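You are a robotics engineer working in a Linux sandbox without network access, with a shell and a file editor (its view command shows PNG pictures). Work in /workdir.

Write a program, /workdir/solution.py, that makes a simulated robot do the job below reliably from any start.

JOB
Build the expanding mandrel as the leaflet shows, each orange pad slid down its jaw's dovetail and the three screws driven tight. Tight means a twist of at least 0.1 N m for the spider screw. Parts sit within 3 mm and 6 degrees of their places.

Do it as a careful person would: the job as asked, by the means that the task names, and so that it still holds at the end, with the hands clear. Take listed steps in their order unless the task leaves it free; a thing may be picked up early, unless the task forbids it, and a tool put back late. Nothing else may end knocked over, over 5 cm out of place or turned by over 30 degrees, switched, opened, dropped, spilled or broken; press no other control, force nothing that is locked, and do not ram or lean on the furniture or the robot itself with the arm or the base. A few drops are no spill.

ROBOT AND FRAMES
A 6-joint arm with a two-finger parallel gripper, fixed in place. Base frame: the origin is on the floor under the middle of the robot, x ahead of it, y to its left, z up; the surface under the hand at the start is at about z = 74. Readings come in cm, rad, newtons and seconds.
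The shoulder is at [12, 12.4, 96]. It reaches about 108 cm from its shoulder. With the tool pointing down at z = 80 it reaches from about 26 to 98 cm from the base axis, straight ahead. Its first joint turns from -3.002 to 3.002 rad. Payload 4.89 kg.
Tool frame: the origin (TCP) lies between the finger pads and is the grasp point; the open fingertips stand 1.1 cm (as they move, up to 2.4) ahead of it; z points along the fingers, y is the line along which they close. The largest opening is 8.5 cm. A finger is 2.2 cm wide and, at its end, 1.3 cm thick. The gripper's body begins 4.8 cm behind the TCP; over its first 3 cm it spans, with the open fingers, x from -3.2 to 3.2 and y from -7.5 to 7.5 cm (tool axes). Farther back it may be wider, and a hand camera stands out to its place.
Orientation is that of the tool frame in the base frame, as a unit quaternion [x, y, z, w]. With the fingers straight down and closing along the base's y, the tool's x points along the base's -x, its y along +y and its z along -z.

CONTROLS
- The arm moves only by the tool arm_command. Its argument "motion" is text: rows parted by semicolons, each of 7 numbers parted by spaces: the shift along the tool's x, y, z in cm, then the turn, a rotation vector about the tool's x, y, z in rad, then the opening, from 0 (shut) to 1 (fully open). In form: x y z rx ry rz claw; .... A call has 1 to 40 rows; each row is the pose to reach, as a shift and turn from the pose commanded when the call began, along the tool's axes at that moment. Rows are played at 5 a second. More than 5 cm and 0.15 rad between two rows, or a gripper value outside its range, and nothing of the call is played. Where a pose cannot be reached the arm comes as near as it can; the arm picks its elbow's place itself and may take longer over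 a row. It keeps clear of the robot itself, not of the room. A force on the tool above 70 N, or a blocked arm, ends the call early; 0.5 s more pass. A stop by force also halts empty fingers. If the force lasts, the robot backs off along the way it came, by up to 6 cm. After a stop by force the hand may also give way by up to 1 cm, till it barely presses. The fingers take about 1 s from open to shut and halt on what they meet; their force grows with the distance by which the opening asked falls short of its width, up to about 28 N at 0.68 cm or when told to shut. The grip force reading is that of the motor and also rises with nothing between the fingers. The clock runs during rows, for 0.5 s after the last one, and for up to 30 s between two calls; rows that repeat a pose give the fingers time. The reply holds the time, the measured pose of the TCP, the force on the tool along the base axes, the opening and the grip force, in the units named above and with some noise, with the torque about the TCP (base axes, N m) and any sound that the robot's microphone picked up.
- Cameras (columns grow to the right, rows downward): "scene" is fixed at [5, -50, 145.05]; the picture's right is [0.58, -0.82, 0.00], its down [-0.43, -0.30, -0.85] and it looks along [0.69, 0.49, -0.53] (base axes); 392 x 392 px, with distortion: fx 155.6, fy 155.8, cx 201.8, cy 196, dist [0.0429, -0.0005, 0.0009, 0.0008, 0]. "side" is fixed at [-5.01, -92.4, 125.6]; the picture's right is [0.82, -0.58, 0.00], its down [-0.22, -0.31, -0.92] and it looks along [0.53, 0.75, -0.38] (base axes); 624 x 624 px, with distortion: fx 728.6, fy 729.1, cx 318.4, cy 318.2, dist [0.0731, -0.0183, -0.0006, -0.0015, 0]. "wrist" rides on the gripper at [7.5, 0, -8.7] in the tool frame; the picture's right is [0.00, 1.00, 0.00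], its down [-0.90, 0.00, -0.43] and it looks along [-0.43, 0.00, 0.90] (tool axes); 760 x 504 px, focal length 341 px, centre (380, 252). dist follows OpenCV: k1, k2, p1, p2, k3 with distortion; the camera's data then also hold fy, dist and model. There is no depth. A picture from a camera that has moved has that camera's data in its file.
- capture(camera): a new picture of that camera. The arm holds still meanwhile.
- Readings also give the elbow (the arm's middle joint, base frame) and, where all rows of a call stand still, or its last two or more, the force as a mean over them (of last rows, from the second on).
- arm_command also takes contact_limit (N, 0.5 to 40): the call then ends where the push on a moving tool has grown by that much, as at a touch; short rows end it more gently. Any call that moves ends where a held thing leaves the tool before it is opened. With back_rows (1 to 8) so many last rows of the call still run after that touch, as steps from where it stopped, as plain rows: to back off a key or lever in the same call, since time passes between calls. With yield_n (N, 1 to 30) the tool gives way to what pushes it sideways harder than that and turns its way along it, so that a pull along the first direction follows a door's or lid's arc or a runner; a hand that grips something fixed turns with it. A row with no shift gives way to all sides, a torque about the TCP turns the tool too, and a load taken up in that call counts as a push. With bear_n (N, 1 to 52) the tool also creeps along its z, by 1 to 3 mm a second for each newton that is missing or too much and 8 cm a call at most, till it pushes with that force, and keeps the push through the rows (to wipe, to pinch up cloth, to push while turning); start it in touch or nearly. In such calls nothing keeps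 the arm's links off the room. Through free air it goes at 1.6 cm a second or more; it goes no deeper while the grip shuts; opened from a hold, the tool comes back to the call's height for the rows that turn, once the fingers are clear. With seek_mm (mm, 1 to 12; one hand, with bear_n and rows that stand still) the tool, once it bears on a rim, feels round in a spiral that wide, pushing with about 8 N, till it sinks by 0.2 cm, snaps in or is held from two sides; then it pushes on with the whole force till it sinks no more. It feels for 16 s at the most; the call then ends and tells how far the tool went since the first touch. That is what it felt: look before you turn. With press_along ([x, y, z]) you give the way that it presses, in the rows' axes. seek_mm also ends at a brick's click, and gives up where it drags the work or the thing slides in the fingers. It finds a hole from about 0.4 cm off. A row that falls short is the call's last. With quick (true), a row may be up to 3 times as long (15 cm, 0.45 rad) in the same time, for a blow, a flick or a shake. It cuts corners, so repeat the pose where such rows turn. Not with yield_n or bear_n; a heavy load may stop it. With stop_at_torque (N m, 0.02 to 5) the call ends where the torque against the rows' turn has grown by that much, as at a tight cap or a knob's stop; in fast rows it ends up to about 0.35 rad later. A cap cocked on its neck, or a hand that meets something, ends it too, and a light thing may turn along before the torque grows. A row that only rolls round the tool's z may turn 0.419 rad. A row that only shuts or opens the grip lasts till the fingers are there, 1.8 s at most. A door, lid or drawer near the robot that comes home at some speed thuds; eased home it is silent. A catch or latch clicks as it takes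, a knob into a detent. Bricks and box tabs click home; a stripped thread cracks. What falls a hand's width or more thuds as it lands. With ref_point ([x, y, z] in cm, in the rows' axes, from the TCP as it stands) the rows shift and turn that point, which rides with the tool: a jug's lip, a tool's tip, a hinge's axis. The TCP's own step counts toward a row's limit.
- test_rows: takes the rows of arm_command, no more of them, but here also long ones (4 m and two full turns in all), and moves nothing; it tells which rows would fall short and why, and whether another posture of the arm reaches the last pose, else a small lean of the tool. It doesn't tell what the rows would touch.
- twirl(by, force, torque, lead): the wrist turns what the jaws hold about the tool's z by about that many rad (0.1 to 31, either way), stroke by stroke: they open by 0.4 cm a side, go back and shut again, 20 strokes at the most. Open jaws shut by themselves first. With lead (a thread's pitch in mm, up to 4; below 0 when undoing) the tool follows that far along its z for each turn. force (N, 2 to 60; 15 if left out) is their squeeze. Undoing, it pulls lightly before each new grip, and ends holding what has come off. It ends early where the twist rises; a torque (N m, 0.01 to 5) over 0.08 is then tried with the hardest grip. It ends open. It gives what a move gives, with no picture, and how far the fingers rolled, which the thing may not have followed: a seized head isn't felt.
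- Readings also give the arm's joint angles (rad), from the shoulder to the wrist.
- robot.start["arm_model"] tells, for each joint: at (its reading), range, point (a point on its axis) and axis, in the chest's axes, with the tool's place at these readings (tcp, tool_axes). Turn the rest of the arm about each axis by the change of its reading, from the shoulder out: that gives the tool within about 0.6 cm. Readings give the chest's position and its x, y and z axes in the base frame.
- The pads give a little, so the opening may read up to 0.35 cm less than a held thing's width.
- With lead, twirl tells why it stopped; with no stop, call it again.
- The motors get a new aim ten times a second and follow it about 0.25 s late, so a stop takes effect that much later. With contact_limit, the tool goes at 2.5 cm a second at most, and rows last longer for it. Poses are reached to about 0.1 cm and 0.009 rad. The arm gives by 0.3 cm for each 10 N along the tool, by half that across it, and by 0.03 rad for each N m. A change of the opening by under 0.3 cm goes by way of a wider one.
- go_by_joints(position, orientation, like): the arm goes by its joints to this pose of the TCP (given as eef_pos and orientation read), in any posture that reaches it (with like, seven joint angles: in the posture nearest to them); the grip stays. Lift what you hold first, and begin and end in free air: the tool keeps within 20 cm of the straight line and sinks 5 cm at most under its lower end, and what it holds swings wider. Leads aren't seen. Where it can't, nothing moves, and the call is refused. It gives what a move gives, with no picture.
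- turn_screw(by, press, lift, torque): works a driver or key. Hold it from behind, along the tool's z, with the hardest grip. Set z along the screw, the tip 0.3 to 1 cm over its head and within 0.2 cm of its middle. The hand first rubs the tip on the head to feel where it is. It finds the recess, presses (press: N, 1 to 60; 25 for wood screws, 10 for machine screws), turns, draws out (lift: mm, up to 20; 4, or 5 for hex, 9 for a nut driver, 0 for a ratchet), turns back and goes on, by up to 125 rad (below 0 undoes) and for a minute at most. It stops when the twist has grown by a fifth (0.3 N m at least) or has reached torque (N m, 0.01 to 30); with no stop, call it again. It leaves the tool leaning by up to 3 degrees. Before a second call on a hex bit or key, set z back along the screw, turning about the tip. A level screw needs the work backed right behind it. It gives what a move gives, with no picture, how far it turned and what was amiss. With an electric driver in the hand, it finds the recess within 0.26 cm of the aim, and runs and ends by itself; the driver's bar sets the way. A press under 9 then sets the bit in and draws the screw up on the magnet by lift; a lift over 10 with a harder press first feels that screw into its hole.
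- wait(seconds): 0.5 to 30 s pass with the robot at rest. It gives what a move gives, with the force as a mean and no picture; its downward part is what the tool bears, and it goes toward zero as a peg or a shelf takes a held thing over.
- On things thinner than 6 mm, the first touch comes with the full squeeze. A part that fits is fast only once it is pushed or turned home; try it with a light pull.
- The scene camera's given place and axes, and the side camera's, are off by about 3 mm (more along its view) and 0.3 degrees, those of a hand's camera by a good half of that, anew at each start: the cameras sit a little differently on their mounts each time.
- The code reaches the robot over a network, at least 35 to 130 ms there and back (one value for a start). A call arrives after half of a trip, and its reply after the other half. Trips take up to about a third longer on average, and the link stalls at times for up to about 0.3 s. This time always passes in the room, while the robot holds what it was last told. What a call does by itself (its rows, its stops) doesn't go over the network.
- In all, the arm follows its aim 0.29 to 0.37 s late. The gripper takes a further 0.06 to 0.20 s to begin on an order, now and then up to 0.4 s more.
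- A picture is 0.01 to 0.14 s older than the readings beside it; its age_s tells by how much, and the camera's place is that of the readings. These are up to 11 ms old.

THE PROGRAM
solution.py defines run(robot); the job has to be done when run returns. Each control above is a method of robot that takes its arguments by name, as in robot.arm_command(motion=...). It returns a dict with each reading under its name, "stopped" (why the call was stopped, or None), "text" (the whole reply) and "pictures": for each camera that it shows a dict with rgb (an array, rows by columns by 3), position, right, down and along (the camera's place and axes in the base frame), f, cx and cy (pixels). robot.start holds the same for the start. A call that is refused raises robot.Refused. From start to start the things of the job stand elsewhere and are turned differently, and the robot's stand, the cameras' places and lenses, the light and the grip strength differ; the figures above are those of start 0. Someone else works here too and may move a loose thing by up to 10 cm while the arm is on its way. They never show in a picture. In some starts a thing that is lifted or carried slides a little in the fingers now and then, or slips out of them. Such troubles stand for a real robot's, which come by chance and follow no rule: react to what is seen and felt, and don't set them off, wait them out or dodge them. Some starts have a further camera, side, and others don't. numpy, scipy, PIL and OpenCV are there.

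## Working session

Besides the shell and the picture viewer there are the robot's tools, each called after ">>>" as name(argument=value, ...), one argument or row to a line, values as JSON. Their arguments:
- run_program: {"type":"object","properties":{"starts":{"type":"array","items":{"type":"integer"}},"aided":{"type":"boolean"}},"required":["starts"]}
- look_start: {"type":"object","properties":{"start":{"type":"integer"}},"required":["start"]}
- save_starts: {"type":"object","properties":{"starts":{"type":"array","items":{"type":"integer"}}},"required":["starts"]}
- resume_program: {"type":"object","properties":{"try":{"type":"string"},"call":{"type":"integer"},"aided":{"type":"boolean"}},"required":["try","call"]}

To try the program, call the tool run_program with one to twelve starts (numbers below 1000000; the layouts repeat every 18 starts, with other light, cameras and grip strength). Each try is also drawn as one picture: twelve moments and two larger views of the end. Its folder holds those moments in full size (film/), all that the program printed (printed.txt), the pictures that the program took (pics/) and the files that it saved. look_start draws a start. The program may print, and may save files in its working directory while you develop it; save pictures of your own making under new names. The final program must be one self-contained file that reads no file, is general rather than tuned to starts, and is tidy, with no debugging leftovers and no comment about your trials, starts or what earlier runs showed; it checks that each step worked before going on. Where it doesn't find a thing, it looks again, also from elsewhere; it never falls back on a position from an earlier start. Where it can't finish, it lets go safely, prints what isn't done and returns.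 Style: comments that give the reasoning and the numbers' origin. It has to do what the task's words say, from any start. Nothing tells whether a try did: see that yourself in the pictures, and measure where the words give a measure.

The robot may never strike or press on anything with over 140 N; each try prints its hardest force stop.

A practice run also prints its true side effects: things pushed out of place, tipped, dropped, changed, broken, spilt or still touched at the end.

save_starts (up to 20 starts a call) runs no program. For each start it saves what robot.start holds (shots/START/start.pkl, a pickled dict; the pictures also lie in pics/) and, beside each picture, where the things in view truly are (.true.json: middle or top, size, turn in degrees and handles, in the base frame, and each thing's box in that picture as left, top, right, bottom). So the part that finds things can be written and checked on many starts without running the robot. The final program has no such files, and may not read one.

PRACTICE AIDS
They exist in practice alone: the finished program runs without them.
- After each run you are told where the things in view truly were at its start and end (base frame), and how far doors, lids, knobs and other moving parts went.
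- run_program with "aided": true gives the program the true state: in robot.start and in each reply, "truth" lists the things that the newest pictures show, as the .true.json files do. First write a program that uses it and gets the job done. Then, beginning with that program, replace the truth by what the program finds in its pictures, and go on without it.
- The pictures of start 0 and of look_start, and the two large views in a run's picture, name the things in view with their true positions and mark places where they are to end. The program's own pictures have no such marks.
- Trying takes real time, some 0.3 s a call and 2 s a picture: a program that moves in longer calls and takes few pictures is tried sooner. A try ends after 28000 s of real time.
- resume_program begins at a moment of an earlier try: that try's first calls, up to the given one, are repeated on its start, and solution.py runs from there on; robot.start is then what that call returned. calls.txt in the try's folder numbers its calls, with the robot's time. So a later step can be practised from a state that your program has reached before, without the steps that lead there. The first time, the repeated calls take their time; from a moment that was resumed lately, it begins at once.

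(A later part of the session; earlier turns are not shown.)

>>> run_program(
  starts=[0,1,2,3,4,5,6,7,8],
  aided=true,
)

```text
start 0: the program ran to its end; ended at 35 s after 21 calls; force stops 0; side effects: none; picture: runs/023_start0/film.png
truly, at the start (base frame, cm): mandrel jaw middle [62.1, -6.8, 76.1], turned 103.0 degrees; orange rubber pad middle [40.0, 8.4, 75.7], turned 31.0 degrees; mandrel jaw middle [40.7, -27.0, 76.1], turned 172.0 degrees; orange rubber pad middle [55.1, -2.5, 75.7], turned 75.0 degrees; mandrel jaw middle [50.9, -51.8, 76.1], turned -58.0 degrees; orange rubber pad middle [39.7, 26.3, 75.7], turned 118.0 degrees; mandrel jaw middle [38.5, -6.4, 76.1], turned 158.0 degrees; orange rubber pad middle [50.5, 3.5, 75.7], turned -75.0 degrees; mandrel jaw middle [58.8, -41.4, 76.1], turned 122.0 degrees; orange rubber pad middle [46.7, 9.6, 75.7], turned -1.0 degrees; mandrel jaw middle [48.9, -42.9, 76.1], turned 83.0 degrees; orange rubber pad middle [56.7, 10.4, 75.7], turned -132.0 degrees; green return spring middle [46.7, -1.3, 74.9], turned 112.0 degrees; white spreader cone middle [68.8, 1.8, 76.0], turned 140.0 degrees; blue retaining spider middle [53.9, 24.3, 74.9], turned 46.0 degrees; spider screw middle [41.1, 1.1, 74.9], turned -79.0 degrees
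truly, at the end (base frame, cm): mandrel jaw middle [62.1, -6.8, 76.1], turned 103.0 degrees; orange rubber pad middle [40.0, 8.4, 75.7], turned 31.0 degrees; mandrel jaw middle [40.7, -27.0, 76.1], turned 172.0 degrees; orange rubber pad middle [55.1, -2.5, 75.7], turned 75.0 degrees; mandrel jaw middle [50.9, -51.8, 76.1], turned -58.0 degrees; orange rubber pad middle [39.7, 26.3, 75.7], turned 118.0 degrees; mandrel jaw middle [38.5, -6.4, 76.1], turned 158.0 degrees; orange rubber pad middle [50.5, 3.5, 75.7], turned -75.0 degrees; mandrel jaw middle [58.8, -41.4, 76.1], turned 122.0 degrees; orange rubber pad middle [46.7, 9.6, 75.7], turned -1.0 degrees; mandrel jaw middle [48.9, -42.9, 76.1], turned 83.0 degrees; orange rubber pad middle [56.7, 10.4, 75.7], turned -132.0 degrees; green return spring middle [46.7, -1.3, 74.9], turned 112.0 degrees; white spreader cone middle [68.8, 1.8, 76.0], turned 140.0 degrees; blue retaining spider middle [53.9, 24.3, 74.9], turned 46.0 degrees; spider screw middle [41.1, 1.1, 74.9], turned -79.0 degrees

start 1: the program crashed; ended at 15 s after 8 calls; force stops 0; side effects: none; picture: runs/023_start1/film.png
truly, at the start (base frame, cm): mandrel jaw middle [73.1, 17.1, 76.1], turned -112.0 degrees; orange rubber pad middle [47.5, 18.0, 75.7], turned -43.0 degrees; mandrel jaw middle [81.4, 22.7, 76.1], turned -133.0 degrees; orange rubber pad middle [38.0, 29.5, 75.7], turned 158.0 degrees; mandrel jaw middle [92.3, -9.0, 76.1], turned 126.0 degrees; orange rubber pad middle [40.0, 41.6, 75.7], turned -107.0 degrees; mandrel jaw middle [70.7, 4.0, 76.1], turned -53.0 degrees; orange rubber pad middle [41.4, 52.7, 75.7], turned -149.0 degrees; mandrel jaw middle [80.5, -0.1, 76.1], turned -158.0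 degrees; orange rubber pad middle [64.4, 39.9, 75.7], turned -5.0 degrees; mandrel jaw middle [56.6, 5.3, 76.1], turned -23.0 degrees; orange rubber pad middle [27.0, 45.0, 75.7], turned 49.0 degrees; green return spring middle [47.5, 29.5, 74.9], turned -77.0 degrees; white spreader cone middle [51.3, 41.7, 76.0], turned -55.0 degrees; blue retaining spider middle [57.5, 60.7, 74.9], turned 89.0 degrees; spider screw middle [87.0, 22.9, 74.9], turned -64.0 degrees
truly, at the end (base frame, cm): mandrel jaw middle [73.1, 17.1, 76.1], turned -112.0 degrees; orange rubber pad middle [47.5, 18.0, 75.7], turned -43.0 degrees; mandrel jaw middle [81.4, 22.7, 76.1], turned -133.0 degrees; orange rubber pad middle [38.0, 29.5, 75.7], turned 158.0 degrees; mandrel jaw middle [92.3, -9.0, 76.1], turned 126.0 degrees; orange rubber pad middle [40.0, 41.6, 75.7], turned -107.0 degrees; mandrel jaw middle [70.7, 4.0, 76.1], turned -53.0 degrees; orange rubber pad middle [41.4, 52.7, 75.7], turned -149.0 degrees; mandrel jaw middle [80.5, -0.1, 76.1], turned -158.0 degrees; orange rubber pad middle [64.4, 39.9, 75.7], turned -5.0 degrees; mandrel jaw middle [56.6, 5.3, 76.1], turned -23.0 degrees; orange rubber pad middle [27.0, 45.0, 75.7], turned 49.0 degrees; green return spring middle [47.5, 29.5, 74.9], turned -77.0 degrees; white spreader cone middle [51.3, 41.7, 76.0], turned -55.0 degrees; blue retaining spider middle [57.5, 60.7, 74.9], turned 89.0 degrees; spider screw middle [87.0, 22.9, 74.9], turned -64.0 degrees
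Traceback (most recent call last):
  File "solution.py", line 1821, in run
    j.scan(radius, veer)
    ~~~~~~^^^^^^^^^^^^^^
  File "solution.py", line 1374, in scan
    self.arm.travel([self.arm.tool_at(bearing, radius, height, bearing + veer, -0.1)])
    ~~~~~~~~~~~~~~~^^^^^^^^^^^^^^^^^^^^^^^^^^^^^^^^^^^^^^^^^^^^^^^^^^^^^^^^^^^^^^^^^^^
  File "solution.py", line 972, in travel
    raise Stopped(self.reply['stopped'] or 'out of reach')
<run_path>.Stopped: stopped in row 6: the arm was blocked (forearm on something outside); the commanded pose is now the measured one

start 2: the program ran to its end; ended at 21 s after 13 calls; force stops 0; side effects: none; picture: runs/023_start2/film.png
truly, at the start (base frame, cm): mandrel jaw middle [62.5, 21.8, 76.1], turned 105.0 degrees; orange rubber pad middle [33.4, 54.4, 75.7], turned -152.0 degrees; mandrel jaw middle [89.0, 20.4, 76.1], turned 167.0 degrees; orange rubber pad middle [40.3, 45.1, 75.7], turned -142.0 degrees; mandrel jaw middle [80.1, 21.3, 76.1], turned 153.0 degrees; orange rubber pad middle [51.5, 51.0, 75.7], turned -18.0 degrees; mandrel jaw middle [80.7, 28.0, 76.1], turned 37.0 degrees; orange rubber pad middle [56.4, 62.7, 75.7], turned -98.0 degrees; mandrel jaw middle [82.3, 14.1, 76.1], turned -75.0 degrees; orange rubber pad middle [53.7, 28.8, 75.7], turned -88.0 degrees; mandrel jaw middle [103.2, 14.9, 76.1], turned -144.0 degrees; orange rubber pad middle [46.6, 55.4, 75.7], turned 170.0 degrees; green return spring middle [69.2, 50.0, 74.9], turned -40.0 degrees; white spreader cone middle [60.9, 47.4, 76.0], turned -179.0 degrees; blue retaining spider middle [56.4, 79.1, 74.9], turned -164.0 degrees; spider screw middle [70.2, 67.4, 74.9], turned -165.0 degrees
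truly, at the end (base frame, cm): mandrel jaw middle [62.5, 21.8, 76.1], turned 105.0 degrees; orange rubber pad middle [33.4, 54.4, 75.7], turned -152.0 degrees; mandrel jaw middle [89.0, 20.4, 76.1], turned 167.0 degrees; orange rubber pad middle [40.3, 45.1, 75.7], turned -142.0 degrees; mandrel jaw middle [80.1, 21.3, 76.1], turned 153.0 degrees; orange rubber pad middle [51.5, 51.0, 75.7], turned -18.0 degrees; mandrel jaw middle [80.7, 28.0, 76.1], turned 37.0 degrees; orange rubber pad middle [56.4, 62.7, 75.7], turned -98.0 degrees; mandrel jaw middle [82.3, 14.1, 76.1], turned -75.0 degrees; orange rubber pad middle [53.7, 28.8, 75.7], turned -88.0 degrees; mandrel jaw middle [103.2, 14.9, 76.1], turned -144.0 degrees; orange rubber pad middle [46.6, 55.4, 75.7], turned 170.0 degrees; green return spring middle [69.2, 50.0, 74.9], turned -40.0 degrees; white spreader cone middle [60.9, 47.4, 76.0], turned -179.0 degrees; blue retaining spider middle [56.4, 79.1, 74.9], turned -164.0 degrees; spider screw middle [70.2, 67.4, 74.9], turned -165.0 degrees

start 3: the program ran to its end; ended at 12 s after 7 calls; force stops 0; side effects: none; picture: runs/023_start3/film.png
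truly, at the start (base frame, cm): mandrel jaw middle [87.4, 2.3, 76.1], turned 161.0 degrees; orange rubber pad middle [60.8, 41.0, 75.7], turned -12.0 degrees; mandrel jaw middle [70.8, 12.3, 76.1], turned -171.0 degrees; orange rubber pad middle [40.8, 38.5, 75.7], turned 172.0 degrees; mandrel jaw middle [72.5, 27.2, 76.1], turned -176.0 degrees; orange rubber pad middle [47.2, 31.3, 75.7], turned -156.0 degrees; mandrel jaw middle [62.9, 11.7, 76.1], turned 123.0 degrees; orange rubber pad middle [49.5, 38.9, 75.7], turned -42.0 degrees; mandrel jaw middle [56.9, 14.9, 76.1], turned 109.0 degrees; orange rubber pad middle [45.4, 52.6, 75.7], turned 14.0 degrees; mandrel jaw middle [83.3, 12.1, 76.1], turned -40.0 degrees; orange rubber pad middle [55.3, 41.4, 75.7], turned -169.0 degrees; green return spring middle [56.5, 66.0, 74.9], turned 146.0 degrees; white spreader cone middle [59.4, 52.8, 76.0], turned -44.0 degrees; blue retaining spider middle [33.4, 58.3, 74.9], turned 172.0 degrees; spider screw middle [49.9, 26.0, 74.9], turned 52.0 degrees
truly, at the end (base frame, cm): mandrel jaw middle [87.4, 2.3, 76.1], turned 161.0 degrees; orange rubber pad middle [60.8, 41.0, 75.7], turned -12.0 degrees; mandrel jaw middle [70.8, 12.3, 76.1], turned -171.0 degrees; orange rubber pad middle [40.8, 38.5, 75.7], turned 172.0 degrees; mandrel jaw middle [72.5, 27.2, 76.1], turned -176.0 degrees; orange rubber pad middle [47.2, 31.3, 75.7], turned -156.0 degrees; mandrel jaw middle [62.9, 11.7, 76.1], turned 123.0 degrees; orange rubber pad middle [49.5, 38.9, 75.7], turned -42.0 degrees; mandrel jaw middle [56.9, 14.9, 76.1], turned 109.0 degrees; orange rubber pad middle [45.4, 52.6, 75.7], turned 14.0 degrees; mandrel jaw middle [83.3, 12.1, 76.1], turned -40.0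 degrees; orange rubber pad middle [55.3, 41.4, 75.7], turned -169.0 degrees; green return spring middle [56.5, 66.0, 74.9], turned 146.0 degrees; white spreader cone middle [59.4, 52.8, 76.0], turned -44.0 degrees; blue retaining spider middle [33.4, 58.3, 74.9], turned 172.0 degrees; spider screw middle [49.9, 26.0, 74.9], turned 52.0 degrees

start 4: the program ran to its end; ended at 26 s after 17 calls; force stops 0; side effects: none; picture: runs/023_start4/film.png
truly, at the start (base frame, cm): mandrel jaw middle [81.6, 0.2, 76.1], turned -44.0 degrees; orange rubber pad middle [62.5, 5.7, 75.7], turned 167.0 degrees; mandrel jaw middle [89.2, -3.7, 76.1], turned 73.0 degrees; orange rubber pad middle [30.5, 34.6, 75.7], turned -122.0 degrees; mandrel jaw middle [69.8, 4.5, 76.1], turned -98.0 degrees; orange rubber pad middle [41.7, 22.9, 75.7], turned 95.0 degrees; mandrel jaw middle [75.2, 17.4, 76.1], turned 54.0 degrees; orange rubber pad middle [63.6, 42.3, 75.7], turned 5.0 degrees; mandrel jaw middle [75.0, 3.4, 76.1], turned -111.0 degrees; orange rubber pad middle [31.6, 43.3, 75.7], turned -153.0 degrees; mandrel jaw middle [78.5, -11.5, 76.1], turned 24.0 degrees; orange rubber pad middle [56.6, 52.3, 75.7], turned 173.0 degrees; green return spring middle [50.7, 29.1, 74.9], turned 91.0 degrees; white spreader cone middle [51.6, 40.1, 76.0], turned -59.0 degrees; blue retaining spider middle [45.1, 56.2, 74.9], turned 175.0 degrees; spider screw middle [53.5, 9.4, 74.9], turned 121.0 degrees
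truly, at the end (base frame, cm): mandrel jaw middle [81.6, 0.2, 76.1], turned -44.0 degrees; orange rubber pad middle [62.5, 5.7, 75.7], turned 167.0 degrees; mandrel jaw middle [89.2, -3.7, 76.1], turned 73.0 degrees; orange rubber pad middle [30.5, 34.6, 75.7], turned -122.0 degrees; mandrel jaw middle [69.8, 4.5, 76.1], turned -98.0 degrees; orange rubber pad middle [41.7, 22.9, 75.7], turned 95.0 degrees; mandrel jaw middle [75.2, 17.4, 76.1], turned 54.0 degrees; orange rubber pad middle [63.6, 42.3, 75.7], turned 5.0 degrees; mandrel jaw middle [75.0, 3.4, 76.1], turned -111.0 degrees; orange rubber pad middle [31.6, 43.3, 75.7], turned -153.0 degrees; mandrel jaw middle [78.5, -11.5, 76.1], turned 24.0 degrees; orange rubber pad middle [56.6, 52.3, 75.7], turned 173.0 degrees; green return spring middle [50.7, 29.1, 74.9], turned 91.0 degrees; white spreader cone middle [51.6, 40.1, 76.0], turned -59.0 degrees; blue retaining spider middle [45.1, 56.2, 74.9], turned 175.0 degrees; spider screw middle [53.5, 9.4, 74.9], turned 121.0 degrees

start 5: the program ran to its end; ended at 14 s after 9 calls; force stops 0; side effects: none; picture: runs/023_start5/film.png
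truly, at the start (base frame, cm): mandrel jaw middle [93.7, 18.6, 76.1], turned 109.0 degrees; orange rubber pad middle [31.8, 47.6, 75.7], turned -177.0 degrees; mandrel jaw middle [74.1, 31.7, 76.1], turned -157.0 degrees; orange rubber pad middle [45.6, 42.1, 75.7], turned 28.0 degrees; mandrel jaw middle [64.2, 13.5, 76.1], turned -43.0 degrees; orange rubber pad middle [25.7, 63.5, 75.7], turned -74.0 degrees; mandrel jaw middle [94.3, 6.9, 76.1], turned -158.0 degrees; orange rubber pad middle [60.2, 20.9, 75.7], turned 23.0 degrees; mandrel jaw middle [80.3, -2.3, 76.1], turned 108.0 degrees; orange rubber pad middle [46.7, 35.1, 75.7], turned -78.0 degrees; mandrel jaw middle [83.8, 14.7, 76.1], turned -26.0 degrees; orange rubber pad middle [55.2, 69.1, 75.7], turned -41.0 degrees; green return spring middle [70.8, 16.6, 74.9], turned -142.0 degrees; white spreader cone middle [56.3, 55.3, 76.0], turned -23.0 degrees; blue retaining spider middle [41.4, 75.2, 74.9], turned 95.0 degrees; spider screw middle [36.3, 51.7, 74.9], turned -60.0 degrees
truly, at the end (base frame, cm): mandrel jaw middle [93.7, 18.6, 76.1], turned 109.0 degrees; orange rubber pad middle [31.8, 47.6, 75.7], turned -177.0 degrees; mandrel jaw middle [74.1, 31.7, 76.1], turned -157.0 degrees; orange rubber pad middle [45.6, 42.1, 75.7], turned 28.0 degrees; mandrel jaw middle [64.2, 13.5, 76.1], turned -43.0 degrees; orange rubber pad middle [25.7, 63.5, 75.7], turned -74.0 degrees; mandrel jaw middle [94.3, 6.9, 76.1], turned -158.0 degrees; orange rubber pad middle [60.2, 20.9, 75.7], turned 23.0 degrees; mandrel jaw middle [80.3, -2.3, 76.1], turned 108.0 degrees; orange rubber pad middle [46.7, 35.1, 75.7], turned -78.0 degrees; mandrel jaw middle [83.8, 14.7, 76.1], turned -26.0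 degrees; orange rubber pad middle [55.2, 69.1, 75.7], turned -41.0 degrees; green return spring middle [70.8, 16.6, 74.9], turned -142.0 degrees; white spreader cone middle [56.3, 55.3, 76.0], turned -23.0 degrees; blue retaining spider middle [41.4, 75.2, 74.9], turned 95.0 degrees; spider screw middle [36.3, 51.7, 74.9], turned -60.0 degrees

start 6: the program ran to its end; ended at 13 s after 7 calls; force stops 0; side effects: none; picture: runs/023_start6/film.png
truly, at the start (base frame, cm): mandrel jaw middle [85.9, 10.8, 76.1], turned -129.0 degrees; orange rubber pad middle [54.4, 32.3, 75.7], turned 17.0 degrees; mandrel jaw middle [77.3, 8.7, 76.1], turned 162.0 degrees; orange rubber pad middle [65.1, 56.6, 75.7], turned -175.0 degrees; mandrel jaw middle [85.2, 26.2, 76.1], turned 124.0 degrees; orange rubber pad middle [52.8, 41.6, 75.7], turned -13.0 degrees; mandrel jaw middle [95.8, -8.4, 76.1], turned -72.0 degrees; orange rubber pad middle [81.2, 18.6, 75.7], turned -5.0 degrees; mandrel jaw middle [85.7, -1.8, 76.1], turned 42.0 degrees; orange rubber pad middle [45.5, 38.7, 75.7], turned -68.0 degrees; mandrel jaw middle [93.2, 0.8, 76.1], turned -101.0 degrees; orange rubber pad middle [58.6, 20.4, 75.7], turned 133.0 degrees; green return spring middle [85.8, 17.5, 74.9], turned 127.0 degrees; white spreader cone middle [67.4, 41.8, 76.0], turned -56.0 degrees; blue retaining spider middle [51.1, 52.8, 74.9], turned -180.0 degrees; spider screw middle [61.4, 51.5, 74.9], turned 123.0 degrees
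truly, at the end (base frame, cm): mandrel jaw middle [85.9, 10.8, 76.1], turned -129.0 degrees; orange rubber pad middle [54.4, 32.3, 75.7], turned 17.0 degrees; mandrel jaw middle [77.3, 8.7, 76.1], turned 162.0 degrees; orange rubber pad middle [65.1, 56.6, 75.7], turned -175.0 degrees; mandrel jaw middle [85.2, 26.2, 76.1], turned 124.0 degrees; orange rubber pad middle [52.8, 41.6, 75.7], turned -13.0 degrees; mandrel jaw middle [95.8, -8.4, 76.1], turned -72.0 degrees; orange rubber pad middle [81.2, 18.6, 75.7], turned -5.0 degrees; mandrel jaw middle [85.7, -1.8, 76.1], turned 42.0 degrees; orange rubber pad middle [45.5, 38.7, 75.7], turned -68.0 degrees; mandrel jaw middle [93.2, 0.8, 76.1], turned -101.0 degrees; orange rubber pad middle [58.6, 20.4, 75.7], turned 133.0 degrees; green return spring middle [85.8, 17.5, 74.9], turned 127.0 degrees; white spreader cone middle [67.4, 41.8, 76.0], turned -56.0 degrees; blue retaining spider middle [51.1, 52.8, 74.9], turned -180.0 degrees; spider screw middle [61.4, 51.5, 74.9], turned 123.0 degrees

start 7: the program ran to its end; ended at 15 s after 9 calls; force stops 0; side effects: none; picture: runs/023_start7/film.png
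truly, at the start (base frame, cm): mandrel jaw middle [99.2, 3.1, 76.1], turned -99.0 degrees; orange rubber pad middle [67.4, 5.7, 75.7], turned -25.0 degrees; mandrel jaw middle [100.4, -5.5, 76.1], turned -26.0 degrees; orange rubber pad middle [54.0, 25.9, 75.7], turned -71.0 degrees; mandrel jaw middle [82.3, -5.9, 76.1], turned 72.0 degrees; orange rubber pad middle [52.5, 33.2, 75.7], turned 53.0 degrees; mandrel jaw middle [95.9, 22.8, 76.1], turned -75.0 degrees; orange rubber pad middle [53.7, 20.3, 75.7], turned 1.0 degrees; mandrel jaw middle [84.9, 20.9, 76.1], turned 180.0 degrees; orange rubber pad middle [34.9, 43.7, 75.7], turned -27.0 degrees; mandrel jaw middle [76.7, 2.7, 76.1], turned 115.0 degrees; orange rubber pad middle [55.1, 47.9, 75.7], turned -9.0 degrees; green return spring middle [44.9, 34.1, 74.9], turned -28.0 degrees; white spreader cone middle [72.7, 44.2, 76.0], turned 1.0 degrees; blue retaining spider middle [43.9, 56.5, 74.9], turned -98.0 degrees; spider screw middle [76.2, 28.2, 74.4], turned -74.0 degrees
truly, at the end (base frame, cm): mandrel jaw middle [99.2, 3.1, 76.1], turned -99.0 degrees; orange rubber pad middle [67.4, 5.7, 75.7], turned -25.0 degrees; mandrel jaw middle [100.4, -5.5, 76.1], turned -26.0 degrees; orange rubber pad middle [54.0, 25.9, 75.7], turned -71.0 degrees; mandrel jaw middle [82.3, -5.9, 76.1], turned 72.0 degrees; orange rubber pad middle [52.5, 33.2, 75.7], turned 53.0 degrees; mandrel jaw middle [95.9, 22.8, 76.1], turned -75.0 degrees; orange rubber pad middle [53.7, 20.3, 75.7], turned 1.0 degrees; mandrel jaw middle [84.9, 20.9, 76.1], turned 180.0 degrees; orange rubber pad middle [34.9, 43.7, 75.7], turned -27.0 degrees; mandrel jaw middle [76.7, 2.7, 76.1], turned 115.0 degrees; orange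 rubber pad middle [55.1, 47.9, 75.7], turned -9.0 degrees; green return spring middle [44.9, 34.1, 74.9], turned -28.0 degrees; white spreader cone middle [72.7, 44.2, 76.0], turned 1.0 degrees; blue retaining spider middle [43.9, 56.5, 74.9], turned -98.0 degrees; spider screw middle [76.2, 28.2, 74.4], turned -74.0 degrees

start 8: the program ran to its end; ended at 17 s after 11 calls; force stops 0; side effects: none; picture: runs/023_start8/film.png
truly, at the start (base frame, cm): mandrel jaw middle [74.6, 4.2, 76.1], turned -82.0 degrees; orange rubber pad middle [55.1, 18.0, 75.7], turned -104.0 degrees; mandrel jaw middle [81.9, 0.2, 76.1], turned 32.0 degrees; orange rubber pad middle [36.8, 50.1, 75.7], turned 25.0 degrees; mandrel jaw middle [92.8, 11.2, 76.1], turned -130.0 degrees; orange rubber pad middle [45.0, 36.3, 75.7], turned -107.0 degrees; mandrel jaw middle [73.9, 26.8, 76.1], turned 146.0 degrees; orange rubber pad middle [35.8, 36.7, 75.7], turned -19.0 degrees; mandrel jaw middle [68.0, 13.9, 76.1], turned 14.0 degrees; orange rubber pad middle [44.7, 45.1, 75.7], turned 42.0 degrees; mandrel jaw middle [61.2, 12.9, 76.1], turned -75.0 degrees; orange rubber pad middle [33.8, 60.8, 75.7], turned 6.0 degrees; green return spring middle [74.4, 15.3, 74.9], turned -16.0 degrees; white spreader cone middle [56.5, 48.3, 76.0], turned -35.0 degrees; blue retaining spider middle [51.6, 65.7, 74.9], turned -96.0 degrees; spider screw middle [65.3, 42.8, 74.9], turned -99.0 degrees
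truly, at the end (base frame, cm): mandrel jaw middle [74.6, 4.2, 76.1], turned -82.0 degrees; orange rubber pad middle [55.1, 18.0, 75.7], turned -104.0 degrees; mandrel jaw middle [81.9, 0.2, 76.1], turned 32.0 degrees; orange rubber pad middle [36.8, 50.1, 75.7], turned 25.0 degrees; mandrel jaw middle [92.8, 11.2, 76.1], turned -130.0 degrees; orange rubber pad middle [45.0, 36.3, 75.7], turned -107.0 degrees; mandrel jaw middle [73.9, 26.8, 76.1], turned 146.0 degrees; orange rubber pad middle [35.8, 36.7, 75.7], turned -19.0 degrees; mandrel jaw middle [68.0, 13.9, 76.1], turned 14.0 degrees; orange rubber pad middle [44.7, 45.1, 75.7], turned 42.0 degrees; mandrel jaw middle [61.2, 12.9, 76.1], turned -75.0 degrees; orange rubber pad middle [33.8, 60.8, 75.7], turned 6.0 degrees; green return spring middle [74.4, 15.3, 74.9], turned -16.0 degrees; white spreader cone middle [56.5, 48.3, 76.0], turned -35.0 degrees; blue retaining spider middle [51.6, 65.7, 74.9], turned -96.0 degrees; spider screw middle [65.3, 42.8, 74.9], turned -99.0 degrees
```

>>> run_program(
  starts=[9,10,11,12,13,14,15,16,17],
  aided=true,
)

```text
start 9: the program ran to its end; ended at 18 s after 11 calls; force stops 0; side effects: none; picture: runs/024_start9/film.png
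truly, at the start (base frame, cm): mandrel jaw middle [90.2, 9.0, 76.1], turned -31.0 degrees; orange rubber pad middle [50.7, 25.6, 75.7], turned -99.0 degrees; mandrel jaw middle [79.4, 2.0, 76.1], turned -9.0 degrees; orange rubber pad middle [29.6, 51.5, 75.7], turned -1.0 degrees; mandrel jaw middle [86.5, -2.0, 76.1], turned 178.0 degrees; orange rubber pad middle [33.2, 44.0, 75.7], turned -59.0 degrees; mandrel jaw middle [77.6, 21.8, 76.1], turned 66.0 degrees; orange rubber pad middle [52.3, 36.5, 75.7], turned -147.0 degrees; mandrel jaw middle [81.7, 14.1, 76.1], turned -58.0 degrees; orange rubber pad middle [41.8, 39.6, 75.7], turned 1.0 degrees; mandrel jaw middle [100.3, 4.0, 76.1], turned 77.0 degrees; orange rubber pad middle [41.9, 33.7, 75.7], turned -75.0 degrees; green return spring middle [67.7, 12.7, 74.9], turned -139.0 degrees; white spreader cone middle [64.5, 51.7, 76.0], turned 91.0 degrees; blue retaining spider middle [46.8, 54.8, 74.9], turned 86.0 degrees; spider screw middle [60.0, 40.0, 74.9], turned 100.0 degrees
truly, at the end (base frame, cm): mandrel jaw middle [90.2, 9.0, 76.1], turned -31.0 degrees; orange rubber pad middle [50.7, 25.6, 75.7], turned -99.0 degrees; mandrel jaw middle [79.4, 2.0, 76.1], turned -9.0 degrees; orange rubber pad middle [29.6, 51.5, 75.7], turned -1.0 degrees; mandrel jaw middle [86.5, -2.0, 76.1], turned 178.0 degrees; orange rubber pad middle [33.2, 44.0, 75.7], turned -59.0 degrees; mandrel jaw middle [77.6, 21.8, 76.1], turned 66.0 degrees; orange rubber pad middle [52.3, 36.5, 75.7], turned -147.0 degrees; mandrel jaw middle [81.7, 14.1, 76.1], turned -58.0 degrees; orange rubber pad middle [41.8, 39.6, 75.7], turned 1.0 degrees; mandrel jaw middle [100.3, 4.0, 76.1], turned 77.0 degrees; orange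 rubber pad middle [41.9, 33.7, 75.7], turned -75.0 degrees; green return spring middle [67.7, 12.7, 74.9], turned -139.0 degrees; white spreader cone middle [64.5, 51.7, 76.0], turned 91.0 degrees; blue retaining spider middle [46.8, 54.8, 74.9], turned 86.0 degrees; spider screw middle [60.0, 40.0, 74.9], turned 100.0 degrees

start 10: the program ran to its end; ended at 38 s after 23 calls; force stops 0; side effects: none; picture: runs/024_start10/film.png
truly, at the start (base frame, cm): mandrel jaw middle [34.6, -64.8, 76.1], turned 118.0 degrees; orange rubber pad middle [32.1, -24.2, 75.7], turned 156.0 degrees; mandrel jaw middle [37.2, -56.8, 76.1], turned 82.0 degrees; orange rubber pad middle [40.4, -5.0, 75.7], turned -79.0 degrees; mandrel jaw middle [65.6, -54.5, 76.1], turned -152.0 degrees; orange rubber pad middle [46.5, 1.2, 75.7], turned -81.0 degrees; mandrel jaw middle [51.1, -40.7, 76.1], turned 171.0 degrees; orange rubber pad middle [50.0, -20.2, 75.7], turned 43.0 degrees; mandrel jaw middle [42.6, -47.5, 76.1], turned 177.0 degrees; orange rubber pad middle [34.1, -12.8, 75.7], turned 120.0 degrees; mandrel jaw middle [46.3, -63.2, 76.1], turned -157.0 degrees; orange rubber pad middle [55.9, -22.7, 75.7], turned -46.0 degrees; green return spring middle [61.3, -5.4, 74.9], turned 134.0 degrees; white spreader cone middle [53.8, -11.0, 76.0], turned -90.0 degrees; blue retaining spider middle [67.0, 8.3, 74.9], turned 130.0 degrees; spider screw middle [60.9, -40.5, 74.9], turned 168.0 degrees
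truly, at the end (base frame, cm): mandrel jaw middle [34.6, -64.8, 76.1], turned 118.0 degrees; orange rubber pad middle [32.1, -24.2, 75.7], turned 156.0 degrees; mandrel jaw middle [37.2, -56.8, 76.1], turned 82.0 degrees; orange rubber pad middle [40.4, -5.0, 75.7], turned -79.0 degrees; mandrel jaw middle [65.6, -54.5, 76.1], turned -152.0 degrees; orange rubber pad middle [46.5, 1.2, 75.7], turned -81.0 degrees; mandrel jaw middle [51.1, -40.7, 76.1], turned 171.0 degrees; orange rubber pad middle [50.0, -20.2, 75.7], turned 43.0 degrees; mandrel jaw middle [42.6, -47.5, 76.1], turned 177.0 degrees; orange rubber pad middle [34.1, -12.8, 75.7], turned 120.0 degrees; mandrel jaw middle [46.3, -63.2, 76.1], turned -157.0 degrees; orange rubber pad middle [55.9, -22.7, 75.7], turned -46.0 degrees; green return spring middle [61.3, -5.4, 74.9], turned 134.0 degrees; white spreader cone middle [53.8, -11.0, 76.0], turned -90.0 degrees; blue retaining spider middle [67.0, 8.3, 74.9], turned 130.0 degrees; spider screw middle [31.4, -41.3, 74.9], turned -82.0 degrees

start 11: the program ran to its end; ended at 22 s after 15 calls; force stops 0; side effects: none; picture: runs/024_start11/film.png
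truly, at the start (base frame, cm): mandrel jaw middle [85.6, 15.4, 76.1], turned 0.0 degrees; orange rubber pad middle [51.4, 35.7, 75.7], turned -176.0 degrees; mandrel jaw middle [75.5, 15.5, 76.1], turned 154.0 degrees; orange rubber pad middle [59.7, 48.9, 75.7], turned 58.0 degrees; mandrel jaw middle [93.6, 11.5, 76.1], turned -95.0 degrees; orange rubber pad middle [47.4, 41.9, 75.7], turned 36.0 degrees; mandrel jaw middle [83.5, 22.2, 76.1], turned 123.0 degrees; orange rubber pad middle [48.6, 53.4, 75.7], turned -107.0 degrees; mandrel jaw middle [80.8, 32.1, 76.1], turned 121.0 degrees; orange rubber pad middle [33.8, 48.6, 75.7], turned 68.0 degrees; mandrel jaw middle [81.9, 8.5, 76.1], turned -53.0 degrees; orange rubber pad middle [39.0, 42.9, 75.7], turned -122.0 degrees; green return spring middle [50.5, 63.1, 74.9], turned -128.0 degrees; white spreader cone middle [65.9, 64.6, 76.0], turned 20.0 degrees; blue retaining spider middle [39.0, 66.9, 74.9], turned -72.0 degrees; spider screw middle [66.9, 22.3, 74.9], turned 116.0 degrees
truly, at the end (base frame, cm): mandrel jaw middle [85.6, 15.4, 76.1], turned 0.0 degrees; orange rubber pad middle [51.4, 35.7, 75.7], turned -176.0 degrees; mandrel jaw middle [75.5, 15.5, 76.1], turned 154.0 degrees; orange rubber pad middle [59.7, 48.9, 75.7], turned 58.0 degrees; mandrel jaw middle [93.6, 11.5, 76.1], turned -95.0 degrees; orange rubber pad middle [47.4, 41.9, 75.7], turned 36.0 degrees; mandrel jaw middle [83.5, 22.2, 76.1], turned 123.0 degrees; orange rubber pad middle [48.6, 53.4, 75.7], turned -107.0 degrees; mandrel jaw middle [80.8, 32.1, 76.1], turned 121.0 degrees; orange rubber pad middle [33.8, 48.6, 75.7], turned 68.0 degrees; mandrel jaw middle [81.9, 8.5, 76.1], turned -53.0 degrees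; orange rubber pad middle [39.0, 42.9, 75.7], turned -122.0 degrees; green return spring middle [50.5, 63.1, 74.9], turned -128.0 degrees; white spreader cone middle [65.9, 64.6, 76.0], turned 20.0 degrees; blue retaining spider middle [39.0, 66.9, 74.9], turned -72.0 degrees; spider screw middle [66.9, 22.3, 74.9], turned 116.0 degrees

start 12: the program ran to its end; ended at 25 s after 17 calls; force stops 0; side effects: none; picture: runs/024_start12/film.png
truly, at the start (base frame, cm): mandrel jaw middle [38.0, 20.7, 76.1], turned 87.0 degrees; orange rubber pad middle [42.2, 45.8, 75.7], turned 25.0 degrees; mandrel jaw middle [90.6, -14.4, 76.1], turned 12.0 degrees; orange rubber pad middle [41.2, 38.4, 75.7], turned -3.0 degrees; mandrel jaw middle [72.2, -14.6, 76.1], turned 162.0 degrees; orange rubber pad middle [33.2, 26.3, 75.7], turned 5.0 degrees; mandrel jaw middle [79.0, -9.0, 76.1], turned 80.0 degrees; orange rubber pad middle [70.4, 8.8, 75.7], turned -82.0 degrees; mandrel jaw middle [72.2, -3.0, 76.1], turned 125.0 degrees; orange rubber pad middle [30.5, 34.5, 75.7], turned -164.0 degrees; mandrel jaw middle [61.5, -3.0, 76.1], turned 59.0 degrees; orange rubber pad middle [59.5, 49.0, 75.7], turned -148.0 degrees; green return spring middle [59.4, 27.5, 74.9], turned 97.0 degrees; white spreader cone middle [54.9, 34.9, 76.0], turned 180.0 degrees; blue retaining spider middle [28.1, 51.3, 74.9], turned -125.0 degrees; spider screw middle [74.7, 2.6, 74.9], turned 70.0 degrees
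truly, at the end (base frame, cm): mandrel jaw middle [38.0, 20.7, 76.1], turned 87.0 degrees; orange rubber pad middle [42.2, 45.8, 75.7], turned 25.0 degrees; mandrel jaw middle [90.6, -14.4, 76.1], turned 12.0 degrees; orange rubber pad middle [41.2, 38.4, 75.7], turned -3.0 degrees; mandrel jaw middle [72.2, -14.6, 76.1], turned 162.0 degrees; orange rubber pad middle [33.2, 26.3, 75.7], turned 5.0 degrees; mandrel jaw middle [79.0, -9.0, 76.1], turned 80.0 degrees; orange rubber pad middle [70.4, 8.8, 75.7], turned -82.0 degrees; mandrel jaw middle [72.2, -3.0, 76.1], turned 125.0 degrees; orange rubber pad middle [30.5, 34.5, 75.7], turned -164.0 degrees; mandrel jaw middle [61.5, -3.0, 76.1], turned 59.0 degrees; orange rubber pad middle [59.5, 49.0, 75.7], turned -148.0 degrees; green return spring middle [59.4, 27.5, 74.9], turned 97.0 degrees; white spreader cone middle [54.9, 34.9, 76.0], turned 180.0 degrees; blue retaining spider middle [28.1, 51.3, 74.9], turned -125.0 degrees; spider screw middle [74.7, 2.6, 74.9], turned 70.0 degrees

start 13: the program ran to its end; ended at 19 s after 13 calls; force stops 0; side effects: none; picture: runs/024_start13/film.png
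truly, at the start (base frame, cm): mandrel jaw middle [13.6, 54.4, 76.1], turned 12.0 degrees; orange rubber pad middle [2.1, 59.6, 75.7], turned -136.0 degrees; mandrel jaw middle [59.1, 68.3, 76.1], turned 42.0 degrees; orange rubber pad middle [-3.1, 63.4, 75.7], turned 142.0 degrees; mandrel jaw middle [50.5, 88.3, 76.1], turned 171.0 degrees; orange rubber pad middle [-13.8, 70.7, 75.7], turned -63.0 degrees; mandrel jaw middle [52.9, 70.7, 76.1], turned 93.0 degrees; orange rubber pad middle [-18.5, 64.7, 75.7], turned -42.0 degrees; mandrel jaw middle [35.6, 56.6, 76.1], turned -48.0 degrees; orange rubber pad middle [-11.0, 58.4, 75.7], turned 31.0 degrees; mandrel jaw middle [43.4, 67.3, 76.1], turned -16.0 degrees; orange rubber pad middle [7.0, 60.9, 75.7], turned -125.0 degrees; green return spring middle [31.6, 77.8, 74.9], turned 153.0 degrees; white spreader cone middle [-1.7, 78.6, 76.0], turned -97.0 degrees; blue retaining spider middle [-23.5, 83.2, 74.9], turned 1.0 degrees; spider screw middle [29.8, 71.1, 74.9], turned -120.0 degrees
truly, at the end (base frame, cm): mandrel jaw middle [13.6, 54.4, 76.1], turned 12.0 degrees; orange rubber pad middle [2.1, 59.6, 75.7], turned -136.0 degrees; mandrel jaw middle [59.1, 68.3, 76.1], turned 42.0 degrees; orange rubber pad middle [-3.1, 63.4, 75.7], turned 142.0 degrees; mandrel jaw middle [50.5, 88.3, 76.1], turned 171.0 degrees; orange rubber pad middle [-13.8, 70.7, 75.7], turned -63.0 degrees; mandrel jaw middle [52.9, 70.7, 76.1], turned 93.0 degrees; orange rubber pad middle [-18.5, 64.7, 75.7], turned -42.0 degrees; mandrel jaw middle [35.6, 56.6, 76.1], turned -48.0 degrees; orange rubber pad middle [-11.0, 58.4, 75.7], turned 31.0 degrees; mandrel jaw middle [43.4, 67.3, 76.1], turned -16.0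 degrees; orange rubber pad middle [7.0, 60.9, 75.7], turned -125.0 degrees; green return spring middle [31.6, 77.8, 74.9], turned 153.0 degrees; white spreader cone middle [-1.7, 78.6, 76.0], turned -97.0 degrees; blue retaining spider middle [-23.5, 83.2, 74.9], turned 1.0 degrees; spider screw middle [29.8, 71.1, 74.9], turned -120.0 degrees

start 14: the program crashed; ended at 31 s after 15 calls; force stops 0; side effects: none; picture: runs/024_start14/film.png
truly, at the start (base frame, cm): mandrel jaw middle [47.0, 72.2, 76.1], turned -115.0 degrees; orange rubber pad middle [11.1, 70.0, 75.7], turned 132.0 degrees; mandrel jaw middle [48.7, 94.0, 76.1], turned -98.0 degrees; orange rubber pad middle [2.4, 69.2, 75.7], turned -101.0 degrees; mandrel jaw middle [43.9, 77.8, 76.1], turned 17.0 degrees; orange rubber pad middle [-2.6, 63.9, 75.7], turned -66.0 degrees; mandrel jaw middle [18.4, 78.1, 76.1], turned -128.0 degrees; orange rubber pad middle [-11.4, 68.6, 75.7], turned -11.0 degrees; mandrel jaw middle [54.9, 68.2, 76.1], turned -71.0 degrees; orange rubber pad middle [15.2, 66.3, 75.7], turned 62.0 degrees; mandrel jaw middle [61.5, 59.9, 76.1], turned 168.0 degrees; orange rubber pad middle [-6.3, 73.3, 75.7], turned -91.0 degrees; green return spring middle [18.2, 57.1, 74.9], turned -52.0 degrees; white spreader cone middle [12.8, 85.6, 76.0], turned -19.0 degrees; blue retaining spider middle [-11.7, 93.0, 74.9], turned -29.0 degrees; spider screw middle [-4.3, 83.1, 74.9], turned -132.0 degrees
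truly, at the end (base frame, cm): mandrel jaw middle [47.0, 72.2, 76.1], turned -115.0 degrees; orange rubber pad middle [11.1, 70.0, 75.7], turned 132.0 degrees; mandrel jaw middle [48.7, 94.0, 76.1], turned -98.0 degrees; orange rubber pad middle [2.4, 69.2, 75.7], turned -101.0 degrees; mandrel jaw middle [43.9, 77.8, 76.1], turned 17.0 degrees; orange rubber pad middle [-2.6, 63.9, 75.7], turned -66.0 degrees; mandrel jaw middle [18.4, 78.1, 76.1], turned -128.0 degrees; orange rubber pad middle [-11.4, 68.6, 75.7], turned -11.0 degrees; mandrel jaw middle [54.9, 68.2, 76.1], turned -71.0 degrees; orange rubber pad middle [15.2, 66.3, 75.7], turned 62.0 degrees; mandrel jaw middle [61.5, 59.9, 76.1], turned 168.0 degrees; orange rubber pad middle [-6.3, 73.3, 75.7], turned -91.0 degrees; green return spring middle [18.2, 57.1, 74.9], turned -52.0 degrees; white spreader cone middle [12.8, 85.6, 76.0], turned -19.0 degrees; blue retaining spider middle [-11.7, 93.0, 74.9], turned -29.0 degrees; spider screw middle [-4.3, 83.1, 74.9], turned -132.0 degrees
Traceback (most recent call last):
  File "solution.py", line 1821, in run
    j.scan(radius, veer)
    ~~~~~~^^^^^^^^^^^^^^
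  File "solution.py", line 1374, in scan
    self.arm.travel([self.arm.tool_at(bearing, radius, height, bearing + veer, -0.1)])
    ~~~~~~~~~~~~~~~^^^^^^^^^^^^^^^^^^^^^^^^^^^^^^^^^^^^^^^^^^^^^^^^^^^^^^^^^^^^^^^^^^^
  File "solution.py", line 972, in travel
    raise Stopped(self.reply['stopped'] or 'out of reach')
<run_path>.Stopped: stopped in row 15: the arm was blocked (forearm on something outside); the commanded pose is now the measured one

start 15: the program ran to its end; ended at 11 s after 7 calls; force stops 0; side effects: none; picture: runs/024_start15/film.png
truly, at the start (base frame, cm): mandrel jaw middle [82.1, 14.7, 76.1], turned -175.0 degrees; orange rubber pad middle [56.2, 31.6, 75.7], turned -135.0 degrees; mandrel jaw middle [89.4, 11.1, 76.1], turned -101.0 degrees; orange rubber pad middle [46.6, 53.8, 75.7], turned -29.0 degrees; mandrel jaw middle [82.4, 9.0, 76.1], turned -36.0 degrees; orange rubber pad middle [35.9, 53.4, 75.7], turned -6.0 degrees; mandrel jaw middle [68.4, 15.7, 76.1], turned 136.0 degrees; orange rubber pad middle [75.1, 14.2, 75.7], turned 156.0 degrees; mandrel jaw middle [108.6, 12.0, 76.1], turned -126.0 degrees; orange rubber pad middle [48.5, 38.2, 75.7], turned -108.0 degrees; mandrel jaw middle [95.2, 7.5, 76.1], turned -86.0 degrees; orange rubber pad middle [49.6, 61.5, 75.7], turned -39.0 degrees; green return spring middle [84.2, 22.4, 74.9], turned -178.0 degrees; white spreader cone middle [64.5, 50.6, 76.0], turned -28.0 degrees; blue retaining spider middle [64.6, 70.2, 74.9], turned -158.0 degrees; spider screw middle [61.3, 23.0, 74.9], turned 155.0 degrees
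truly, at the end (base frame, cm): mandrel jaw middle [82.1, 14.7, 76.1], turned -175.0 degrees; orange rubber pad middle [56.2, 31.6, 75.7], turned -135.0 degrees; mandrel jaw middle [89.4, 11.1, 76.1], turned -101.0 degrees; orange rubber pad middle [46.6, 53.8, 75.7], turned -29.0 degrees; mandrel jaw middle [82.4, 9.0, 76.1], turned -36.0 degrees; orange rubber pad middle [35.9, 53.4, 75.7], turned -6.0 degrees; mandrel jaw middle [68.4, 15.7, 76.1], turned 136.0 degrees; orange rubber pad middle [75.1, 14.2, 75.7], turned 156.0 degrees; mandrel jaw middle [108.6, 12.0, 76.1], turned -126.0 degrees; orange rubber pad middle [48.5, 38.2, 75.7], turned -108.0 degrees; mandrel jaw middle [95.2, 7.5, 76.1], turned -86.0 degrees; orange rubber pad middle [49.6, 61.5, 75.7], turned -39.0 degrees; green return spring middle [84.2, 22.4, 74.9], turned -178.0 degrees; white spreader cone middle [64.5, 50.6, 76.0], turned -28.0 degrees; blue retaining spider middle [64.6, 70.2, 74.9], turned -158.0 degrees; spider screw middle [61.3, 23.0, 74.9], turned 155.0 degrees

start 16: the program ran to its end; ended at 21 s after 13 calls; force stops 0; side effects: none; picture: runs/024_start16/film.png
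truly, at the start (base frame, cm): mandrel jaw middle [80.1, 12.6, 76.1], turned 30.0 degrees; orange rubber pad middle [68.9, 31.6, 75.7], turned 103.0 degrees; mandrel jaw middle [78.2, -2.4, 76.1], turned 111.0 degrees; orange rubber pad middle [56.2, 34.0, 75.7], turned 44.0 degrees; mandrel jaw middle [101.6, -1.6, 76.1], turned -107.0 degrees; orange rubber pad middle [39.2, 29.9, 75.7], turned -27.0 degrees; mandrel jaw middle [82.7, -15.0, 76.1], turned -123.0 degrees; orange rubber pad middle [62.3, 27.5, 75.7], turned 120.0 degrees; mandrel jaw middle [66.1, -0.9, 76.1], turned 96.0 degrees; orange rubber pad middle [55.4, 44.2, 75.7], turned 77.0 degrees; mandrel jaw middle [88.4, -1.1, 76.1], turned 79.0 degrees; orange rubber pad middle [52.9, 9.8, 75.7], turned -176.0 degrees; green return spring middle [47.8, 25.7, 74.9], turned -135.0 degrees; white spreader cone middle [67.9, 42.9, 76.0], turned -171.0 degrees; blue retaining spider middle [41.8, 48.2, 74.9], turned 180.0 degrees; spider screw middle [61.8, 2.7, 74.9], turned 34.0 degrees
truly, at the end (base frame, cm): mandrel jaw middle [80.1, 12.6, 76.1], turned 30.0 degrees; orange rubber pad middle [68.9, 31.6, 75.7], turned 103.0 degrees; mandrel jaw middle [78.2, -2.4, 76.1], turned 111.0 degrees; orange rubber pad middle [56.2, 34.0, 75.7], turned 44.0 degrees; mandrel jaw middle [101.6, -1.6, 76.1], turned -107.0 degrees; orange rubber pad middle [39.2, 29.9, 75.7], turned -27.0 degrees; mandrel jaw middle [82.7, -15.0, 76.1], turned -123.0 degrees; orange rubber pad middle [62.3, 27.5, 75.7], turned 120.0 degrees; mandrel jaw middle [66.1, -0.9, 76.1], turned 96.0 degrees; orange rubber pad middle [55.4, 44.2, 75.7], turned 77.0 degrees; mandrel jaw middle [88.4, -1.1, 76.1], turned 79.0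 degrees; orange rubber pad middle [52.9, 9.8, 75.7], turned -176.0 degrees; green return spring middle [47.8, 25.7, 74.9], turned -135.0 degrees; white spreader cone middle [67.9, 42.9, 76.0], turned -171.0 degrees; blue retaining spider middle [41.8, 48.2, 74.9], turned 180.0 degrees; spider screw middle [84.6, -6.7, 74.9], turned 105.0 degrees

start 17: the program ran to its end; ended at 22 s after 15 calls; force stops 0; side effects: none; picture: runs/024_start17/film.png
truly, at the start (base frame, cm): mandrel jaw middle [88.0, 3.4, 76.1], turned -163.0 degrees; orange rubber pad middle [55.2, 24.3, 75.7], turned -152.0 degrees; mandrel jaw middle [72.2, -1.6, 76.1], turned -100.0 degrees; orange rubber pad middle [38.4, 33.6, 75.7], turned 175.0 degrees; mandrel jaw middle [91.1, -18.6, 76.1], turned -113.0 degrees; orange rubber pad middle [68.5, 27.2, 75.7], turned -117.0 degrees; mandrel jaw middle [65.3, 3.0, 76.1], turned -28.0 degrees; orange rubber pad middle [56.9, 31.2, 75.7], turned -71.0 degrees; mandrel jaw middle [81.5, -10.1, 76.1], turned -49.0 degrees; orange rubber pad middle [45.7, 26.9, 75.7], turned 115.0 degrees; mandrel jaw middle [86.8, 10.6, 76.1], turned -16.0 degrees; orange rubber pad middle [37.3, 41.1, 75.7], turned -136.0 degrees; green return spring middle [74.4, 25.3, 74.9], turned -104.0 degrees; white spreader cone middle [71.9, 37.3, 76.0], turned 82.0 degrees; blue retaining spider middle [54.8, 52.7, 74.9], turned -56.0 degrees; spider screw middle [90.2, -8.4, 74.9], turned -80.0 degrees
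truly, at the end (base frame, cm): mandrel jaw middle [88.0, 3.4, 76.1], turned -163.0 degrees; orange rubber pad middle [55.2, 24.3, 75.7], turned -152.0 degrees; mandrel jaw middle [72.2, -1.6, 76.1], turned -100.0 degrees; orange rubber pad middle [38.4, 33.6, 75.7], turned 175.0 degrees; mandrel jaw middle [91.1, -18.6, 76.1], turned -113.0 degrees; orange rubber pad middle [68.5, 27.2, 75.7], turned -117.0 degrees; mandrel jaw middle [65.3, 3.0, 76.1], turned -28.0 degrees; orange rubber pad middle [56.9, 31.2, 75.7], turned -71.0 degrees; mandrel jaw middle [81.5, -10.1, 76.1], turned -49.0 degrees; orange rubber pad middle [45.7, 26.9, 75.7], turned 115.0 degrees; mandrel jaw middle [86.8, 10.6, 76.1], turned -16.0 degrees; orange rubber pad middle [37.3, 41.1, 75.7], turned -136.0 degrees; green return spring middle [74.4, 25.3, 74.9], turned -104.0 degrees; white spreader cone middle [71.9, 37.3, 76.0], turned 82.0 degrees; blue retaining spider middle [54.8, 52.7, 74.9], turned -56.0 degrees; spider screw middle [90.2, -8.4, 74.9], turned -80.0 degrees
```

```bash
cd /workdir; cat runs/023_start1/log.txt runs/024_start14/log.txt | cut -c1-200; tail -3 runs/023_start1/calls.txt | cut -c1-400; ls runs/023_start1 runs/023_start1/film
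```

```text
    0  round
    6  pic 1 [ 61.22 -39.58 118.11] [ 0.95 -0.1 ]
    8  pic 2 [ 73.53  -8.31 117.76] [ 1.45 -0.1 ]
   13  pic 3 [ 35.57 -61.29 118.06] [ 0.45 -0.1 ]
   15  stop [ 22.06 -66.24 118.06] goal [  2.59 -67.92 118.  ] [-0.5, 0.1, -1.2] gap 8.5 stopped in row 6: the arm was blocked (forearm on something outside); the commanded pose is now the measured on
    0  round
    4  pic 1 [ 66.91  30.59 118.07] [ 2.04 -0.1 ]
    7  pic 2 [ 44.57  55.97 118.14] [ 2.54 -0.1 ]
   10  pic 3 [ 12.86  67.89 118.22] [ 3.04 -0.1 ]
   12  pic 4 [-20.33  62.85 117.98] [-2.75 -0.1 ]
   15  pic 5 [-47.06  42.66 118.4 ] [-2.25 -0.1 ]
   18  pic 6 [-61.11  12.02 117.94] [-1.75 -0.1 ]
   31  stop [ 71.75 -19.41 117.69] goal [-26.14 -59.93 118.  ] [0.6, 0.4, 1.3] gap 8.5 stopped in row 15: the arm was blocked (forearm on something outside); the commanded pose is now the measured one
6 12.6 s arm_command
7 12.6 s capture
8 15.2 s arm_command
runs/023_start1:
calls.txt
film
film.png
log.txt
p001.pkl
p002.pkl
p003.pkl
pics
printed.txt
solution.py

runs/023_start1/film:
00_0s.png
01_0s.png
02_5s.png
03_5s.png
04_5s.png
05_5s.png
06_13s.png
07_13s.png
08_13s.png
09_13s.png
10_15s.png
11_15s.png
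```

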